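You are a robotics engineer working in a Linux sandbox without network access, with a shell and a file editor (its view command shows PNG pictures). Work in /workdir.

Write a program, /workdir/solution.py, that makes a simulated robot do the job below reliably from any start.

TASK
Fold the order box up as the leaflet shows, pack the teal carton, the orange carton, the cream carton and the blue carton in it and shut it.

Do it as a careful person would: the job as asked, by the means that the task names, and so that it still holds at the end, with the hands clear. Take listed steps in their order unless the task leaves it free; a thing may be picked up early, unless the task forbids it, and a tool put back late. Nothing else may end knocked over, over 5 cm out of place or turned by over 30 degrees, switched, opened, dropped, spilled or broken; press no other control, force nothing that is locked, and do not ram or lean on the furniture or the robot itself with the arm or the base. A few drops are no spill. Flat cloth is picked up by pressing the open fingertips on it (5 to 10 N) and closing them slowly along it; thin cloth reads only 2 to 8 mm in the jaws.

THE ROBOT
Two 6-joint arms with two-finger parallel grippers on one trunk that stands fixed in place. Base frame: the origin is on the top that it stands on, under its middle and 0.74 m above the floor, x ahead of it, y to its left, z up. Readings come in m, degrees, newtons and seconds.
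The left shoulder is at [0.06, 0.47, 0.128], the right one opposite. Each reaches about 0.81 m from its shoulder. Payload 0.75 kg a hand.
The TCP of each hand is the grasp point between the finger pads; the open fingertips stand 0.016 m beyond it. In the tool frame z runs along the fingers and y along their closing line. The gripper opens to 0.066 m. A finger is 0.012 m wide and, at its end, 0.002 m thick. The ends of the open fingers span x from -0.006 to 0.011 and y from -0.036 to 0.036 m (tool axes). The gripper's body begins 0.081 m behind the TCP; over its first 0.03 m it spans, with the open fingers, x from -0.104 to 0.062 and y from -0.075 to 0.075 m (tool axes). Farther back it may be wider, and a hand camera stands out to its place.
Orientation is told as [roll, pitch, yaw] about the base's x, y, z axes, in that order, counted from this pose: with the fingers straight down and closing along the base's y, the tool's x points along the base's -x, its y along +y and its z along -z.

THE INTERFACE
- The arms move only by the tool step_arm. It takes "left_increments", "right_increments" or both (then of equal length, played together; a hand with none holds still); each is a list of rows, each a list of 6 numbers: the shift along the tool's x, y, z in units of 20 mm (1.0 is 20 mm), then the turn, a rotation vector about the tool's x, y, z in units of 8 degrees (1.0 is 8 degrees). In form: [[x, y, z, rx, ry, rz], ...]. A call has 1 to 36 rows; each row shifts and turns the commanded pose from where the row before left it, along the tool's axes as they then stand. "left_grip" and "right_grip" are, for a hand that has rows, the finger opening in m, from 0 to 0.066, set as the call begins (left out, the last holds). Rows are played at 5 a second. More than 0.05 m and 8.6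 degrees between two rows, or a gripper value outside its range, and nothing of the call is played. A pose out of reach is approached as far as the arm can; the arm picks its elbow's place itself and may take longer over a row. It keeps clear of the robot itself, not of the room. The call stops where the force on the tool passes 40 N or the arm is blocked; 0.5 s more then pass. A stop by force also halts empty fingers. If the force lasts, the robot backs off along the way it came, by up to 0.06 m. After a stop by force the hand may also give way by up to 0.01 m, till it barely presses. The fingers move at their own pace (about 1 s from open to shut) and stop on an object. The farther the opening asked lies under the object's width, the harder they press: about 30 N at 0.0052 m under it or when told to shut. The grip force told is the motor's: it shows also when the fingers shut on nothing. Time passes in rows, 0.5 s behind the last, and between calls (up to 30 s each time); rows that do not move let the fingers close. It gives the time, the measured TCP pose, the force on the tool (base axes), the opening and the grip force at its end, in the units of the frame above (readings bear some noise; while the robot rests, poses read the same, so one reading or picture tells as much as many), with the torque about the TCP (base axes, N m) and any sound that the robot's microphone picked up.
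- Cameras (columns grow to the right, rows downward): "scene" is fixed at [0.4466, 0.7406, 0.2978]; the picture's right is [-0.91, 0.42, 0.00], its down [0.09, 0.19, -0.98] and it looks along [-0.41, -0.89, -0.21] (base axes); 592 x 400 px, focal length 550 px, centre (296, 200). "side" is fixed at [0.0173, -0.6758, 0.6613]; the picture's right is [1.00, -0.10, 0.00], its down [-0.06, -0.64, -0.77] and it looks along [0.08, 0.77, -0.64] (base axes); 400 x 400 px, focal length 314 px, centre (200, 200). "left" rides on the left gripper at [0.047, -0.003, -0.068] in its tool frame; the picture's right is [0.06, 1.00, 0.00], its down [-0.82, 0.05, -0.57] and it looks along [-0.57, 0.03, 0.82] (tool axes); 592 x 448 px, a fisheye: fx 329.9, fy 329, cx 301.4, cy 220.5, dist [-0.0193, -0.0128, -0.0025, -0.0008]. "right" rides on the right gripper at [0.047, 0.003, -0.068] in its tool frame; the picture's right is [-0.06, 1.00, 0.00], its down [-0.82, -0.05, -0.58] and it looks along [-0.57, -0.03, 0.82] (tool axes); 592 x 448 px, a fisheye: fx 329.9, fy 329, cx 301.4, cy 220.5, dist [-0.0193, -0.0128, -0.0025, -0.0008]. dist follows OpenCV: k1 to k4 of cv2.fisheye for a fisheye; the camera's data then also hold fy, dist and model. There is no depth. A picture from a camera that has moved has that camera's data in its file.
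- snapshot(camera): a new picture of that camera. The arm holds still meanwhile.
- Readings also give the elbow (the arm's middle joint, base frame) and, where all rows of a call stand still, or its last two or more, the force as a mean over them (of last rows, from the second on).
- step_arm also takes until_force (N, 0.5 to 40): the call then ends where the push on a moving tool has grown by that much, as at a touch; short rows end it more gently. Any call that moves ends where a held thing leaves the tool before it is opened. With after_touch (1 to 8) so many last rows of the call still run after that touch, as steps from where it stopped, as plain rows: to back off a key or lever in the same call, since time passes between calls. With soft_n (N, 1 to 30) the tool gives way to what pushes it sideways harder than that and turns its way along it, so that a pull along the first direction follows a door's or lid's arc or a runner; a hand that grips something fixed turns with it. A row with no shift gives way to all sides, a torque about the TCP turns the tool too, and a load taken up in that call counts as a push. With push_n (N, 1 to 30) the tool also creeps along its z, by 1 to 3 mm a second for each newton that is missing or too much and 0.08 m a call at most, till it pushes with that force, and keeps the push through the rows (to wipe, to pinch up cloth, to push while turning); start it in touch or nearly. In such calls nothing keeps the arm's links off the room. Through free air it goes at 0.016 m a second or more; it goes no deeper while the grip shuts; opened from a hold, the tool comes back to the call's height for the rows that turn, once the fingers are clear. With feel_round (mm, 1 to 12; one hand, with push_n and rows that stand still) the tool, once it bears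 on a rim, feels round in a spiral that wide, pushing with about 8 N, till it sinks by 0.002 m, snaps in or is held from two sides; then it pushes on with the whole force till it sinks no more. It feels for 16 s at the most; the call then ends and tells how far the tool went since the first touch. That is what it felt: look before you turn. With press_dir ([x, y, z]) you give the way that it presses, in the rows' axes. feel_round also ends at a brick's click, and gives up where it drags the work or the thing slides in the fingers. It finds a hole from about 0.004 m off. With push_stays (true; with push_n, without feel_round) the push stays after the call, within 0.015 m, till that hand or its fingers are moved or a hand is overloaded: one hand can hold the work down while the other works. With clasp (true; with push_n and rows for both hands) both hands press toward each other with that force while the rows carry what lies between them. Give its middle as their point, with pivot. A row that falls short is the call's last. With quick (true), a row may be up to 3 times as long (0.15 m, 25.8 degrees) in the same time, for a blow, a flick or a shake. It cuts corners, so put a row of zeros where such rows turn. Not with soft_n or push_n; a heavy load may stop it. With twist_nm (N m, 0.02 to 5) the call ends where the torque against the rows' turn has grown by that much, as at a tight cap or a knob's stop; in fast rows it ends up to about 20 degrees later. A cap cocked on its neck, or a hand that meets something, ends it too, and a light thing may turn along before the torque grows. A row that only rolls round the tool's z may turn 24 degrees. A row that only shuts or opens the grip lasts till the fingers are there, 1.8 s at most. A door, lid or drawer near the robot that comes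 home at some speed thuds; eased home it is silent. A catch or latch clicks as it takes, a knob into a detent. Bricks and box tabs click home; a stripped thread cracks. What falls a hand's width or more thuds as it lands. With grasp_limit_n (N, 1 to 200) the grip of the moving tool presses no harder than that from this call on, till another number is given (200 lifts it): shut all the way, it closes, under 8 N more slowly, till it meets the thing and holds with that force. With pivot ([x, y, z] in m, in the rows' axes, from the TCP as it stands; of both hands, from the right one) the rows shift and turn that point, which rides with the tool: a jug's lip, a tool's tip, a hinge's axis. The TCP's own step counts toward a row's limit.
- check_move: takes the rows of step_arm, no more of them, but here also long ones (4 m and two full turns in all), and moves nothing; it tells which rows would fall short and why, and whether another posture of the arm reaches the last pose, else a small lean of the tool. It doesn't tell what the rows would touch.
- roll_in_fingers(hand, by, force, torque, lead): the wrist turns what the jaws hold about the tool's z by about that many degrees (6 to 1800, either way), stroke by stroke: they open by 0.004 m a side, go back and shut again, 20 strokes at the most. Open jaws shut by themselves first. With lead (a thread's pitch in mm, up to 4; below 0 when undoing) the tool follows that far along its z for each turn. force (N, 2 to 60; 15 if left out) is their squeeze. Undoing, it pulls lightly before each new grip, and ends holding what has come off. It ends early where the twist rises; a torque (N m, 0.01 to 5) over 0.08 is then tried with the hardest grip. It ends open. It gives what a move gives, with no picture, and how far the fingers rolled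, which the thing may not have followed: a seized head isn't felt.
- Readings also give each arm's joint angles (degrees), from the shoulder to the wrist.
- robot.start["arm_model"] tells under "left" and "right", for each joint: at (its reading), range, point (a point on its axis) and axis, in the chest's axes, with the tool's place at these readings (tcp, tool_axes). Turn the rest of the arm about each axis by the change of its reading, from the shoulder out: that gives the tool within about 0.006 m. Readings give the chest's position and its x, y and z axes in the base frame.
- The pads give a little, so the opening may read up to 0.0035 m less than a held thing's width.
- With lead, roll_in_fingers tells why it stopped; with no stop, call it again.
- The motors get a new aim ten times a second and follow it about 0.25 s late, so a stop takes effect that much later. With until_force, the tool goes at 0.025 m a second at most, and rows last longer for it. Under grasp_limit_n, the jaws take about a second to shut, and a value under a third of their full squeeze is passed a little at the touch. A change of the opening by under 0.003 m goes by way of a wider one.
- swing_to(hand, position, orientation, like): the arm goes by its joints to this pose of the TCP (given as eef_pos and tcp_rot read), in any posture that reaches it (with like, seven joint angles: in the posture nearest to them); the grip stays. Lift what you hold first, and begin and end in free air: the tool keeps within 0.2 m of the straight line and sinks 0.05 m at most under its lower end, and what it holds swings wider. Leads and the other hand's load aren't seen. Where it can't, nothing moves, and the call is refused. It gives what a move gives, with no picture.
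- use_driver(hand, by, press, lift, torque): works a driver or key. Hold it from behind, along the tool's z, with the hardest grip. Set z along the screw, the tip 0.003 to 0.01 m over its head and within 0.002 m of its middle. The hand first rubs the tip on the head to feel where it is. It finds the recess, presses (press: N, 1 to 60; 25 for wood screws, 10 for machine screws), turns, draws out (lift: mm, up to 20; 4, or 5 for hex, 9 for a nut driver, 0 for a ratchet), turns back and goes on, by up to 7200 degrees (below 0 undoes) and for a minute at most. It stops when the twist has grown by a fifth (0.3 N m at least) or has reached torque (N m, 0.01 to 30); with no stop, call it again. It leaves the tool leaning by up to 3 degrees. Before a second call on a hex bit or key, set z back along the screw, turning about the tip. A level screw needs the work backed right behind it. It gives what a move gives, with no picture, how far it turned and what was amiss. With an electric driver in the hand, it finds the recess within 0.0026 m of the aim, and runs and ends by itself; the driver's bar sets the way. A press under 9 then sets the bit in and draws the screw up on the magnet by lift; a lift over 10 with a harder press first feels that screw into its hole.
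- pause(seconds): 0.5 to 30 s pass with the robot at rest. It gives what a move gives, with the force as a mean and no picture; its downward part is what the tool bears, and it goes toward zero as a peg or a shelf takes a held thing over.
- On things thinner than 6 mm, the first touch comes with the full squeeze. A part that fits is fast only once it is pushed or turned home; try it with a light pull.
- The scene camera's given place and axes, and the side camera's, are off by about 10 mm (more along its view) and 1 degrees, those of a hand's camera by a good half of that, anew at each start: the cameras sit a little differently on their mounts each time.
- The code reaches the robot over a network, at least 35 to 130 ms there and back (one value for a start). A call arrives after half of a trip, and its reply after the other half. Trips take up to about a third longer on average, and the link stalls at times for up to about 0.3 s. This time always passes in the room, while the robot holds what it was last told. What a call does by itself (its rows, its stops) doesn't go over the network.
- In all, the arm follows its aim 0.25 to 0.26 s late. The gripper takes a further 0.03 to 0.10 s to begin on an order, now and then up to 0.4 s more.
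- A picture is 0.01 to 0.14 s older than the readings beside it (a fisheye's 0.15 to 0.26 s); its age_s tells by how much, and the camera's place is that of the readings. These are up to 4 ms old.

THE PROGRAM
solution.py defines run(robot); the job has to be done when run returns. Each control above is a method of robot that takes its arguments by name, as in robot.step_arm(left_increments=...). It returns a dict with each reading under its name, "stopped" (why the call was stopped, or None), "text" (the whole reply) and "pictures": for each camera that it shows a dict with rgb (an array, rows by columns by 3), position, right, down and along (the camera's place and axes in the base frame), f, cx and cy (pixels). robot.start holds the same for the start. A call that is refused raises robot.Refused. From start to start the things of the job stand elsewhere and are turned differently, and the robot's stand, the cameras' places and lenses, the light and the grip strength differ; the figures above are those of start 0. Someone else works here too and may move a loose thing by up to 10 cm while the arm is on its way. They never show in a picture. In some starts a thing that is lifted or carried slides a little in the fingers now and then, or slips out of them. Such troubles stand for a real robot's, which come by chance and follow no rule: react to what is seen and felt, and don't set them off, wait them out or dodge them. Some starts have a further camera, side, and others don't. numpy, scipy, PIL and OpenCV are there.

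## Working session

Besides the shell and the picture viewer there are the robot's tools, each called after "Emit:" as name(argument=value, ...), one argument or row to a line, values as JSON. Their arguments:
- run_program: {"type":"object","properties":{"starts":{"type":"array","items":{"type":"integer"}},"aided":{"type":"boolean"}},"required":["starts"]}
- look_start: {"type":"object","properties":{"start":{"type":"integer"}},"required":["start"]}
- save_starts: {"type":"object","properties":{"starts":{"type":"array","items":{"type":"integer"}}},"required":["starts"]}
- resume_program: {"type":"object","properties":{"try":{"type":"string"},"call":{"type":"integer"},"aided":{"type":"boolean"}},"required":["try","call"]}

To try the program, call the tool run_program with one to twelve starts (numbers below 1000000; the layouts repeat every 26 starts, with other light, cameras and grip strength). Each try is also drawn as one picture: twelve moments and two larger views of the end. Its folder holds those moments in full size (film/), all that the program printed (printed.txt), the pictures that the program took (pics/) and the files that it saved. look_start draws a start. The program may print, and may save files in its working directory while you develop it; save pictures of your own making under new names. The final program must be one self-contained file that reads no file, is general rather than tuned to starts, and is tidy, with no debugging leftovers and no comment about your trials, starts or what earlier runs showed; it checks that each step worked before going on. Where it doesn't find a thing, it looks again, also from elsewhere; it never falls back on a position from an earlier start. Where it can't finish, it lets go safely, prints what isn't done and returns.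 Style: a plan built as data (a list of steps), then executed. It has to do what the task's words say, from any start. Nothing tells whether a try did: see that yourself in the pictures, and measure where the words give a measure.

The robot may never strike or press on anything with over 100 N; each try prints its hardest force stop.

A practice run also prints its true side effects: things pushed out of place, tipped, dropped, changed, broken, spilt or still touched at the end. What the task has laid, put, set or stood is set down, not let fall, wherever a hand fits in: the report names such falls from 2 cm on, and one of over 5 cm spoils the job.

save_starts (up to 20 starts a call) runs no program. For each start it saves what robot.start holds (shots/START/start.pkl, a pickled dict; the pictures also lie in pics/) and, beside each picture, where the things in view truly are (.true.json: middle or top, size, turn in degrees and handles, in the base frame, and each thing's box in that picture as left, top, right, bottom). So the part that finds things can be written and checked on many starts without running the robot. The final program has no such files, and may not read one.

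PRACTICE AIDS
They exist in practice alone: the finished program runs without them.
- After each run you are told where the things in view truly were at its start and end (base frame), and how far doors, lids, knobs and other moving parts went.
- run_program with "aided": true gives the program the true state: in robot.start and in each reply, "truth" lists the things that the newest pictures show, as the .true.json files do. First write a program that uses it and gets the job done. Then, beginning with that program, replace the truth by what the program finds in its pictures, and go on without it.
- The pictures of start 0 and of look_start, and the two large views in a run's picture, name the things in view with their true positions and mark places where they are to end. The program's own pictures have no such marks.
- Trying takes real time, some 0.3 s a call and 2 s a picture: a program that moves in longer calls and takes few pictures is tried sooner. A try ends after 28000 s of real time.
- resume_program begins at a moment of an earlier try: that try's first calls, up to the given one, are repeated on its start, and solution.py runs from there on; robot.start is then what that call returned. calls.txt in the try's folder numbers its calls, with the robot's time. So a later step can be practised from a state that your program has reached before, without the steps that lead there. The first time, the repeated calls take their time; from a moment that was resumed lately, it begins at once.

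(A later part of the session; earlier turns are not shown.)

```bash
cd /workdir; cat dev/p7_job.py; cat dev/fake.py dev/survey0.py
```

```text
# ---------------------------------------------------------------- the job

class Hands:
    """Travel, holding and the other moves that all steps share."""

    def __init__(self, robot):
        self.rig = Rig(robot)
        self.arms = list(self.rig.arms.values())
        self.box, self.angles, self.room, self.holder = None, dict.fromkeys(PANELS, 0.0), None, None

    def move(self, paths, **options):
        """Leads the arms through poses of the box frame."""
        self.rig.move({arm: [self.box @ pose for pose in path] for arm, path in paths.items()}, **options)

    def pause(self, seconds):
        self.rig.take(self.rig.robot.pause(seconds=seconds))

    def other(self, arm):
        return self.arms[arm is self.arms[0]]

    def choose(self, task):
        return task.choose(self.arms, self.box, self.room)

    @staticmethod
    def points_of(arm):
        return arm_points(arm, arm.q, arm.tip, arm.width)

    def room_on_way(self, arm, start, end):
        """Least room that an arm has while it swings from some joint angles to others."""
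        way = np.linspace(start, end, 3 + int(np.abs(end - start).max() / 0.2 + np.abs(end - start)[:3].max() / 0.06))[1:-1]
        points = np.vstack([arm_points(arm, q, arm.chain(q)[0] @ Pose(TIP), arm.width) for q in way])
        return min(gap_between(points, self.points_of(self.other(arm))) - 0.004, points[:, 2].min(), self.room.gaps(points).min(),
                   *(gaps_to_block(points, *block).min() for block in panel_blocks(self.box, self.angles).values()))

    def find_way(self, arm, tip, q):
        """Stops of a free way to a pose of the base frame: direct, or by places above its ends and nearer to the arm's side."""
        def via(end, seed, height, pull):
            away = (parking_place(arm).p - end.p) * [1, 1, 0]
            pose = end.shifted(UP * height + pull * away / max(np.linalg.norm(away), 0.1))
            return pose, arm.joints_for(pose, seed, arm.way)

        ends = [(arm.tip, arm.q), (tip, q)]
        for height, pull in ((0.05, 0.02), (0.09, 0.07), (0.1, 0.15)):
            for chosen in ([], ends[1:], ends[:1], ends):
                try:
                    stops = [via(*end, height, pull) for end in chosen] + ends[1:]
                except Trouble:
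                    continue
                joints = [arm.q] + [stop[1] for stop in stops]
                if all(self.room_on_way(arm, a, b) > 0.008 for a, b in zip(joints, joints[1:])):
                    return stops
        return None

    def travel(self, arm, tip, q, needs=None):
        """Swings an arm to a pose of the base frame. The other arm makes way for this, and for the points needed afterward."""
        other = self.other(arm)
        stops = self.find_way(arm, tip, q)
        crowded = needs is not None and gap_between(needs, self.points_of(other)) < 0.014
        if (crowded or not stops) and needs is not None and other is not self.holder:
            self.park(other)
            stops = self.find_way(arm, tip, q)
        if not stops:
            raise Trouble(f"the {arm.name} arm finds no free way")
        for stop in stops:
            self.rig.swing(arm, *stop)

    def park(self, arm):
        tip = parking_place(arm)
        if arm.goal.gap(tip)[0] > 0.01:
            self.travel(arm, tip, arm.joints_along(tip)[0])

    def go_over(self, reach):
        self.travel(reach.arm, self.box @ reach.poses[0], reach.q[0], np.vstack(reach.points))

    def lift(self, arm, by=HOVER, **options):
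        here = arm.goal.pressing(0)
        self.rig.move({arm: [here, here.shifted(UP * by)]}, pace=0.03, **options)

    def land(self, arm, path, **options):
        """Comes down gently on the last pose of a path; returns how much higher than that it has come to rest."""
        end = path[-1]
        self.move({arm: path[:-1] + [end.shifted(UP * z) for z in (0.016, 0.008, 0.004, 0.001)] + [end.shifted(UP * -0.002).pressing(1)]},
                  pace=0.015, **options)
        return arm.tip.p[2] - (self.box @ end).p[2]

    def hold_down(self, reach, newtons):
        """Presses the shut fingers on the box; returns their pose."""
        self.go_over(reach)
        pose = reach.poses[1]
        pose = pose.shifted(UP * self.land(reach.arm, [pose], grip={reach.arm: 0.0})).pressing(newtons)
        self.move({reach.arm: [pose]})
        self.holder = reach.arm
        return pose

    def clamp(self, reach, newtons):
        """Grips the front wall and presses it down."""
        arm, pose = reach.arm, reach.poses[1]
        self.go_over(reach)
        self.move({arm: [reach.poses[0]] * 2 + [pose.shifted(UP * 0.002)]}, grip={arm: 0.03}, pace=0.012)
        self.move({arm: [pose.shifted(UP * 0.002)] * 3 + [pose.shifted(UP * 0.002).pressing(newtons)]}, grip={arm: 0.0})
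        self.holder = arm

    def let_go(self):
        """Takes the holding hand off the box."""
        arm, self.holder = self.holder, None
        if arm.width > 0.0008:
            self.rig.move({arm: [arm.goal.pressing(0)] * 2}, grip={arm: 0.03})
        self.lift(arm)


class Job(Hands):

    def bring(self, chart):
        """Moves the box till the hands can get at it for a task."""
        for _ in range(8):
            cell, room = cell_of(self.box), chart.task.room_at(self.arms, self.box, self.room)
            if cramp_cost(room) + chart.later[cell] <= chart.moving[cell] + chart.effort * MOVE_COST:
                return
            self.shift(chart.route(self.box))

    def shift(self, route):
        """Takes the box along stations, as far as one hold on it reaches."""
        print('   shift',np.round(self.box.p[:2]*1e3),round(self.box.yaw),'->',np.round(route[-1].p[:2]*1e3),round(route[-1].yaw),len(route))
        way = [self.box] + route
        for _ in range(2):
            way[1:-1] = [a.toward(c, 0.5).toward(b, 0.34) for a, b, c in zip(way, way[1:], way[2:])]
        motions = [self.box.inv() @ place for place in way[1:]]
        while True:
            try:
                work, *helps = self.choose(moving_task(self.angles, motions[::-2][::-1]))
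                break
            except Trouble:
                if len(motions) == 1:
                    raise
                motions = motions[:len(motions) * 2 // 3]
        if helps:
            self.slide([work, *helps], motions)
        else:
            self.clamp(work, 0)
            self.move({work.arm: [motion @ work.poses[1].shifted(UP * 0.002) for motion in motions]}, pace=0.018, swing=7)
        self.box = self.box @ motions[-1]
        self.let_go()
        self.look(work.arm)

    def slide(self, reaches, motions):
        """Both hands press on the flat blank and take it along; the one that has farther to go presses harder."""
        ways = [motions[-1] @ reach.poses[1].p - reach.poses[1].p for reach in reaches]
        lengths = np.linalg.norm(ways, axis=1)
        paths = {}
        for reach, way, length in zip(reaches, ways, lengths):
            pose = self.hold_down(reach, 5 + 7 * length / lengths.max())
            pull = 9 * way / max(length, 0.01) * length / lengths.max()
            paths[reach.arm] = [Pose((motion @ pose).p, (motion @ pose).R, pose.push + pull) for motion in motions]
        self.move(paths, pace=0.012, swing=4)
        self.lift(reaches[0].arm)

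    def rear_tip(self, work):
        """Where the rear fingertip is, in the crease frame."""
        return (self.box @ work.frame).inv() @ (work.arm.tip @ [0, -np.sign(work.spin) * work.arm.width / 2, 0])

    def prise(self, work, lifting=6.0, squeeze=11.5):
        """Presses a finger pad against a flat panel's edge and lifts it by friction, till the crease gives.

        The jaws, closing with a limited force, keep the pad pressed on however the arms give way."""
        arm, length, rise = work.arm, work.length, min(0.58 * work.length, 0.036)

        def at(x, z, push=(0, 0)):
            return prising(work.frame, work.spin, x - length, z, push).shifted(UP * table)

        table = 0.0
        self.land(arm, [at(-0.005, 0.001)], grip={arm: PRISE_WIDTH})
        table, push = self.rear_tip(work)[2], 1.2 * squeeze
        self.move({arm: [at(-0.005 * (1 - k), 0, (push * k, -3 - 0.3 * push * k)) for k in (0.33, 0.67, 1)]})
        o = f'prise z0={table*1e3:.1f} g{arm.squeeze}'
        for _ in range(3):
            if arm.squeeze > 0.45 * squeeze:
                break
            push += min(7, 2.6 * (0.55 * squeeze - arm.squeeze))
            self.move({arm: [at(0, 0, (push, -3 - 0.25 * push))]}); o += f' g{arm.squeeze}'
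        o += f' N{push:.0f} at{(self.rear_tip(work)+[length,0,0])*1e3} z{((self.box @ work.frame).inv() @ arm.tip).R[:,2]}'
        arc = [at(length - np.sqrt(length ** 2 - z ** 2), z, (push, lifting * min(1, z / 0.008) - push * z / length))
               for z in np.linspace(0, rise, 9)[1:]]
        self.move({arm: [self.box.inv() @ arm.goal] * 4 + arc}, pace=0.008, wait=2, grip={arm: 0.0}, grasp_limit_n=squeeze)
        o += f' -> g{arm.squeeze} w{arm.width*1e3:.0f} at{self.rear_tip(work)*1e3} {self.rig.robot.ang()}'
        self.move({arm: [at(0, rise), at(-0.003, 0.06), work.poses[0]]}, pace=0.015, grip={arm: min(arm.width + 0.005, OPEN)}, grasp_limit_n=200)
        print(o)

    def prise_up(self, name, work, hold, **style):
        self.hold_down(hold, 23)
        self.go_over(work)
        for attempt in range(5):
            self.look(work.arm)
            if edge_height(name, self.angles) > 0.0045:
                return
            if attempt < 4:
                self.prise(work, **style)
        raise Trouble(f"the {name} does not come up")

    @staticmethod
    def scooping(work, x, z, push=(0, 0)):
        return work.frame @ rear_finger(x, z, work.lean, work.spin, 0.055, push, work.skew)

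    def scoop(self, work, onward):
        """Gets the rear finger under a prised panel and goes on through places of the crease frame."""
        length = work.length
        table = self.land(work.arm, [self.scooping(work, -length - 0.012, 0.035), self.scooping(work, -length - 0.005, 0.0015)],
                          grip={work.arm: 0.055}, swing=7.7)
        report(self.rig, f'land {table*1e3:.1f}', self.box, [work.arm])
        under = [(x - length, z + max(table, -0.0015)) for x, z in ((-0.004, 0.003), (-0.001, 0.004), (0.002, 0.005), (0.005, 0.006))]
        self.move({work.arm: [self.scooping(work, *place) for place in under + onward]}, pace=0.012)
        report(self.rig, 'top', self.box)

    def fold_panel(self, work, hold, name, top, seconds, **style):
        """Folds a flat panel far past upright and holds it there, so that it springs back to about upright."""
        arm, length = work.arm, work.length
        self.prise_up(name, work, hold, **style)

        def place(angle, newtons=4.5):
            radius = length - np.interp(angle, [20, 55, 120, 145], [0.006, 0.011, 0.011, 0.008])
            return *on_arc(angle, radius, np.interp(angle, [10, 50], [0.005, 0.002])), arc_force(angle, 0, newtons)

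        self.scoop(work, [place(angle) for angle in np.linspace(0.85 / length, top - 12, 16)])
        for angle, newtons in ((top - 6, 5), (top, 6), (top, 10), (top, 15), (top, 20)):
            x, _, z = self.rear_tip(work)
            print('   over', newtons, np.degrees(np.arctan2(z - CARD / 2, -x)) + 6, np.hypot(x, z), arm.force, self.rig.robot.ang())
            if np.degrees(np.arctan2(z - CARD / 2, -x)) + 6 > top - 3:
                break
            if np.linalg.norm(arm.force) > 27:
                self.pause(2)
            self.move({arm: [self.scooping(work, *place(angle, newtons))]}, wait=2)
        self.pause(seconds)
        report(self.rig, 'held', self.box)
        back = [place(angle, 0) for angle in np.linspace(top, 60, 7)]
        self.move({arm: [self.scooping(work, *place) for place in back + [(-length, 0.045), (-length, 0.08)]]})
        self.angles[name] = 85
        self.let_go()
        self.look(arm)

    def fold_ear(self, work, hold, name, top):
        arm, side = work.arm, PANELS[name][0]
        self.hold_down(hold, 14)
        self.go_over(work)
        self.look(arm)

        def at(angle, upright=88.0):
            return astride(**work.grip, angles={name: angle, side: upright})

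        start = max(self.angles[name], 0)
        first = Pose(at(self.angles[name], self.angles[side]).p, at(start, self.angles[side]).R)
        self.move({arm: [first.shifted(UP * 0.03), first.shifted(UP * 0.03), first]}, grip={arm: 0.04}, pace=0.01)
        self.move({arm: [first] * 2 + [at(angle) for angle in np.linspace(start, top, 23)]}, grip={arm: 0.001}, pace=0.008, swing=7.7)
        report(self.rig, 'ear', self.box)
        self.pause(2)
        self.move({arm: [at(angle) for angle in np.linspace(top, 86, 12)[1:]]}, swing=7.7)
        self.move({arm: [at(86), at(86), at(86).shifted(UP * 0.045)]}, grip={arm: 0.025}, pace=0.015)
        self.angles[name] = 85
        self.let_go()
        self.look(arm)

    def bend_front(self, work, hold):
        """Raises the front wall halfway and bends its inner wall over."""
        arm = work.arm
        self.prise_up("inner", work, hold, lifting=4.0)
        behind = [work.frame.inv() @ (panel_poses(roll_state(front, bend))["inner"] @ [0, v, -0.002])
                  for front, bend, v in ((3, 15, -0.165), (8, 22, -0.162), (14, 28, -0.156), (20, 30, -0.147), (20, 30, -0.136))]
        self.scoop(work, [(x, z, (0, 2)) for x, _, z in behind])
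        first = inner_wall_fork(work.spin, 20, 30)
        self.move({arm: [first]}, grip={arm: 0.001}, pace=0.007, wait=2)
        report(self.rig, 'fork', self.box)
        self.move({arm: [inner_wall_fork(work.spin, *state) for state in ((45, 25), (64, 20), (64, 20), (64, 20), (52, 55), (36, work.bend - 6))]}, swing=7.7, pace=0.008)
        report(self.rig, 'bent', self.box)
        self.pause(4)
        last = inner_wall_fork(work.spin, 32, 48)
        self.move({arm: [inner_wall_fork(work.spin, 34, 74), last]}, swing=7.7)
        self.move({arm: [last, last, last.shifted(-0.06 * last.R[:, 2])]}, grip={arm: 0.04}, pace=0.015)
        self.angles.update(roll_state(28, 50))
        self.let_go()
        self.look(arm)

    def roll_front(self, work, hold, press):
        """Pushes the front wall up, rolls the inner wall over and holds it there while the other hand presses it home."""
        arm = work.arm
        self.hold_down(hold, 18)
        self.go_over(work)
        self.look(arm)

        def at(*stage):
            return rolling(work.u, work.spin, *stage)

        found = [self.angles[name] for name in ("front", "top", "inner")]
        first = at(*found, *ROLL[0][3:])
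        self.move({arm: [first.shifted([0, -0.024, 0.04]), first.shifted([0, -0.024, 0]), first]}, grip={arm: ROLL[0][5]}, pace=0.012)
        self.move({arm: [at(found[0] / 2 + 30, *found[1:], *ROLL[0][3:]), at(*ROLL[1]), at(*ROLL[2])]}, pace=0.008)
        for stage in ROLL[3:]:
            self.move({arm: [at(*stage)]}, grip={arm: stage[5]}, pace=0.007)
            report(self.rig, f'roll {stage}', self.box, [arm])
        home = at(90, 60, 120, 0.032, 0, 0.009)
        self.move({arm: [home] * 4}, grip={arm: 0.0}, grasp_limit_n=16)
        report(self.rig, 'home', self.box)
        self.angles.update({"front": 90, "top": 60, "inner": 120, "left side": 90, "right side": 90})
        self.let_go()
        self.holder = arm
        self.go_over(press)
        top = press.poses[1]
        top = top.shifted(UP * self.land(press.arm, [top]))
        report(self.rig, 'landed', self.box)
        self.move({press.arm: [top.shifted(UP * -0.002).pressing(27)], arm: [home.shifted(UP * -0.002).pressing(6)]}, wait=1)
        report(self.rig, 'press', self.box)
        for limit in (10, 6):
            self.move({arm: [home.shifted(UP * -0.002).pressing(6)] * 3}, grip={arm: 0.0}, grasp_limit_n=limit)
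            report(self.rig, f'limit {limit}', self.box)
        self.move({press.arm: [top.shifted(UP * -0.0035).pressing(30)]}, wait=1)
        report(self.rig, 'press', self.box)
        self.move({arm: [home] * 2}, grip={arm: 0.016}, grasp_limit_n=200)
        report(self.rig, 'open', self.box)
        self.pause(2)
        report(self.rig, 'wait', self.box)
        self.lift(press.arm)
        report(self.rig, 'lifted', self.box)
        self.move({arm: [home, home, home.shifted(UP * 0.07)]}, grip={arm: 0.035}, pace=0.015)
        self.holder = None
        self.angles.update(roll_state(90, 180))
        self.look(arm)
        if self.angles["front"] < 80:
            raise Trouble("the inner wall has not caught")

    def raise_lid(self, work, hold):
        """Lifts the lid by its flap, so that the back wall's crease gives."""
        arm = work.arm
        self.hold_down(hold, 18)
        self.go_over(work)
        self.look(arm)

        def at(angle):
            return astride(**work.grip, angles={"back": angle, "flap": self.angles["flap"]})

        first = at(self.angles["back"])
        self.move({arm: [first.shifted(UP * 0.04)] * 2 + [first]}, grip={arm: 0.03}, pace=0.01)
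        self.move({arm: [first] * 3 + [at(angle) for angle in np.linspace(self.angles["back"], work.top, 12)]}, grip={arm: 0.001})
        report(self.rig, 'lid', self.box)
        self.pause(3)
        last = at(work.top / 2)
        self.move({arm: [at(work.top * 0.75), last]}, pace=0.015)
        self.move({arm: [last, last, last.shifted(-0.05 * last.R[:, 2])]}, grip={arm: 0.03}, pace=0.015)
        self.angles["back"] = work.top / 2
        self.let_go()
        self.look(arm)

    def shut(self, work, hold):
        arm = work.arm
        self.clamp(hold, 8)
        self.go_over(work)
        self.look(arm)
        path = np.array(CLOSING)

        def at(stage):
            back, lid, part = (np.interp(stage, range(len(path)), column) for column in path.T)
            return lid_push(back, lid, work.lean * part, work.spin, work.skew)

        self.move({arm: [work.poses[1]]}, grip={arm: 0.0}, pace=0.015)
        for stages in (np.linspace(0, 2, 9), np.linspace(2, 3, 4), np.linspace(3, 4, 4)):
            self.move({arm: [at(stage) for stage in stages]}, pace=0.012)
            report(self.rig, 'push', self.box)
        self.angles.update(back=90, lid=45)
        out = hold.poses[1].shifted(-0.05 * hold.poses[1].R[:, 2])
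        self.move({hold.arm: [hold.poses[1]] * 2 + [out, out.shifted([0, -0.05, 0.01])]}, grip={hold.arm: 0.025})
        self.holder = None
        for stage in np.linspace(4, 6, 9)[1:]:
            self.move({arm: [at(stage)]}, pace=0.006)
            report(self.rig, 'push', self.box, [arm])
        self.move({arm: [at(6).pressing(8)]}); report(self.rig, 'press', self.box, [arm])
        self.pause(5)
        self.lift(arm)
        self.angles.update(lid=90)
        self.look(arm)
import sys; sys.path.insert(0,'/workdir/dev')
import devlib; from devlib import *
devlib.report=lambda *a,**k:None
class FakeRobot:
    class Refused(Exception): pass
    def __init__(s,n): s.start=pickle.load(open(f'/workdir/shots/{n}/start.pkl','rb'));s.n=0;s.t=0;s.truth={}
    def pause(s,seconds): s.t+=seconds+.5
    def ang(s): return ''
class FakeRig(Rig):
    def take(s,r): pass
    def settle(s,a,q): a.q=q.copy()
    def play(s,plans,grip,options):
        n=len(next(iter(plans.values())));s.robot.t+=n*.2+.6;s.robot.n+=1;j=s.job
        for a in grip: a.width=max(grip[a],0)
        worst={}
        for i in range(n):
            for a,p in plans.items():
                aim=a.chain(p[i][3])[0];d,t=a.command.gap(aim)
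                if d>.05 or t>8.6: print('  ?? row too long',d,t)
                if np.abs(p[i][1]-a.q_goal).max()>.35: print('  ?? joint jump',np.degrees(p[i][1]-a.q_goal))
                a.goal,a.q_goal,a.way,a.q_command=p[i];a.q=a.q_goal;a.command=aim;a.squeeze=8
            if i%2 and i<n-1: continue
            P=[j.points_of(a) for a in j.arms]
            g={'hands':gap_between(*P),'room':min(j.room.gaps(p).min() for p in P)}
            for k,v in g.items(): worst[k]=min(worst.get(k,1),v)
        bad={k:round(v*1e3) for k,v in worst.items() if v<.007}
        if bad: print('  ?? gaps',s.robot.n,bad)
    def swing(s,a,tip,q):
        q=a.joints_for(tip,q,a.way);s.robot.t+=1.2+np.abs(q-a.q).max()*.6;s.robot.n+=1
        a.goal,a.q_goal,a.q=tip,q,q;a.command=a.chain(q)[0]
class Dry(Dev):
    def __init__(s,n,layout=None):
        r=FakeRobot(n);s.rig=FakeRig(r);s.rig.job=s;s.arms=list(s.rig.arms.values());s.angles=dict.fromkeys(PANELS,0.);s.holder=None
        from layouts import truth
        b=truth(n)['order box'];s.box=on_table(*b['centre'][:2],b['yaw']);s.room=room_for('A' if b['yaw']>0 else 'B',truth(n).get('picking tray'))
        for a in s.arms: t=parking_place(a);s.rig.swing(a,t,a.joints_along(t)[0])
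    def look(s,arm=None): pass
    def save(s): pass
    def after(s,step): s.angles.update(step.result)
    def prise_up(s,name,work,hold,**k):
        s.hold_down(hold,20);s.go_over(work);devlib.print=lambda *a:None;s.prise(work,**k);del devlib.print;s.angles[name]=10
    def say(s,tag): print('##',s.rig.robot.n,tag,f't={s.rig.robot.t:.0f} cpu={time.process_time():.0f}')

def itinerary(j,plan,charts):
    box=j.box;o=[]
    for st,c in zip(plan,charts):
        cell=cell_of(box)
        if c.there[cell]>c.total[cell]:
            r=c.route(box);box=r[-1];o.append(f'\n   ->({box.p[0]*100:.0f},{box.p[1]*100:.0f},{box.yaw:.0f})n{len(r)} toll{max(c.toll[cell_of(b)] for b in r):.0f}/{c.toll[cell]:.0f}')
        o.append(''.join(w[0] for w in st.words.replace('the ','').split())+f':{c.task.room_at(j.arms,box,j.room)*1e3:.0f}')
    print(f'total {charts[0].total[cell_of(j.box)]:.0f}',*o)
if __name__=='__main__':
    j=Dry(int(sys.argv[1]));plan=make_plan();charts=make_charts(plan,dict(j.angles),j.arms,j.room);print(sys.argv[1],'charts',time.process_time())
    itinerary(j,plan,charts)
    if len(sys.argv)>2: j.go(plan,charts)
def survey(rig):
    L,R=rig.arms['left'],rig.arms['right'];arms=[L,R]
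    t=time.process_time()
    for a in arms: rig.sync(a)
    rig.move({L:[Pose([.2,.25,.22],hand_rot(-90))],R:[Pose([.2,-.25,.22],hand_rot(90))]},pace=.03)
    views=[View(rig.picture(a.name),a) for a in arms]
    for a in arms:a.learn_trailing()
    box=find_blank(views);print('blank',box.p*1e3,box.yaw,rig.robot.ang(),time.process_time()-t)
    S=[];tips={a:[] for a in arms}
    def add(v):
        f=fit_flat(v,box);tp=fingertips_in_camera(v)
        if tp is not None: tips[v.arm].append(tp)
        if f: S.append((v,0,*f))
        else: print('no fit',getattr(v,'share',0))
    for v in views: add(v)
    cal=lambda:calibrate(arms,S,{a:np.median(tips[a],0) for a in arms if tips[a]},[box])
    (box,),res=cal()
    for (u,v,z,hd,ln,sp) in [(.15,.05,.1,0,0,0),(.17,.03,.06,0,30,0),(.16,.04,.1,0,30,70),(.15,0,.1,0,0,-50),(.16,.08,.1,0,30,-70),(.15,.1,.12,0,-10,40)]:
        P={}
        for a in arms:
            s=np.sign((box.inv()@a.points[0])[0]);P[a]=[box@Pose([s*u,v,z],hand_rot(90+90*s+hd*s,ln,sp*s))]
        rig.move(P,pace=.03);report(rig,'cal',box)
        for a in arms: a.learn_trailing();add(View(rig.picture(a.name),a))
    (box,),res=cal()
    print('blank',box.p*1e3,box.yaw,np.abs(res).max(1),np.array([s[0].share for s in S]),time.process_time()-t)
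    for a in arms: print(np.degrees(a.errors[:6]),a.errors[6:9]*1e3,np.degrees(a.errors[9:]),'\n fr',np.degrees(a.friction),np.degrees(a.bias),np.std(tips[a],0)*1e3)
    return box
```

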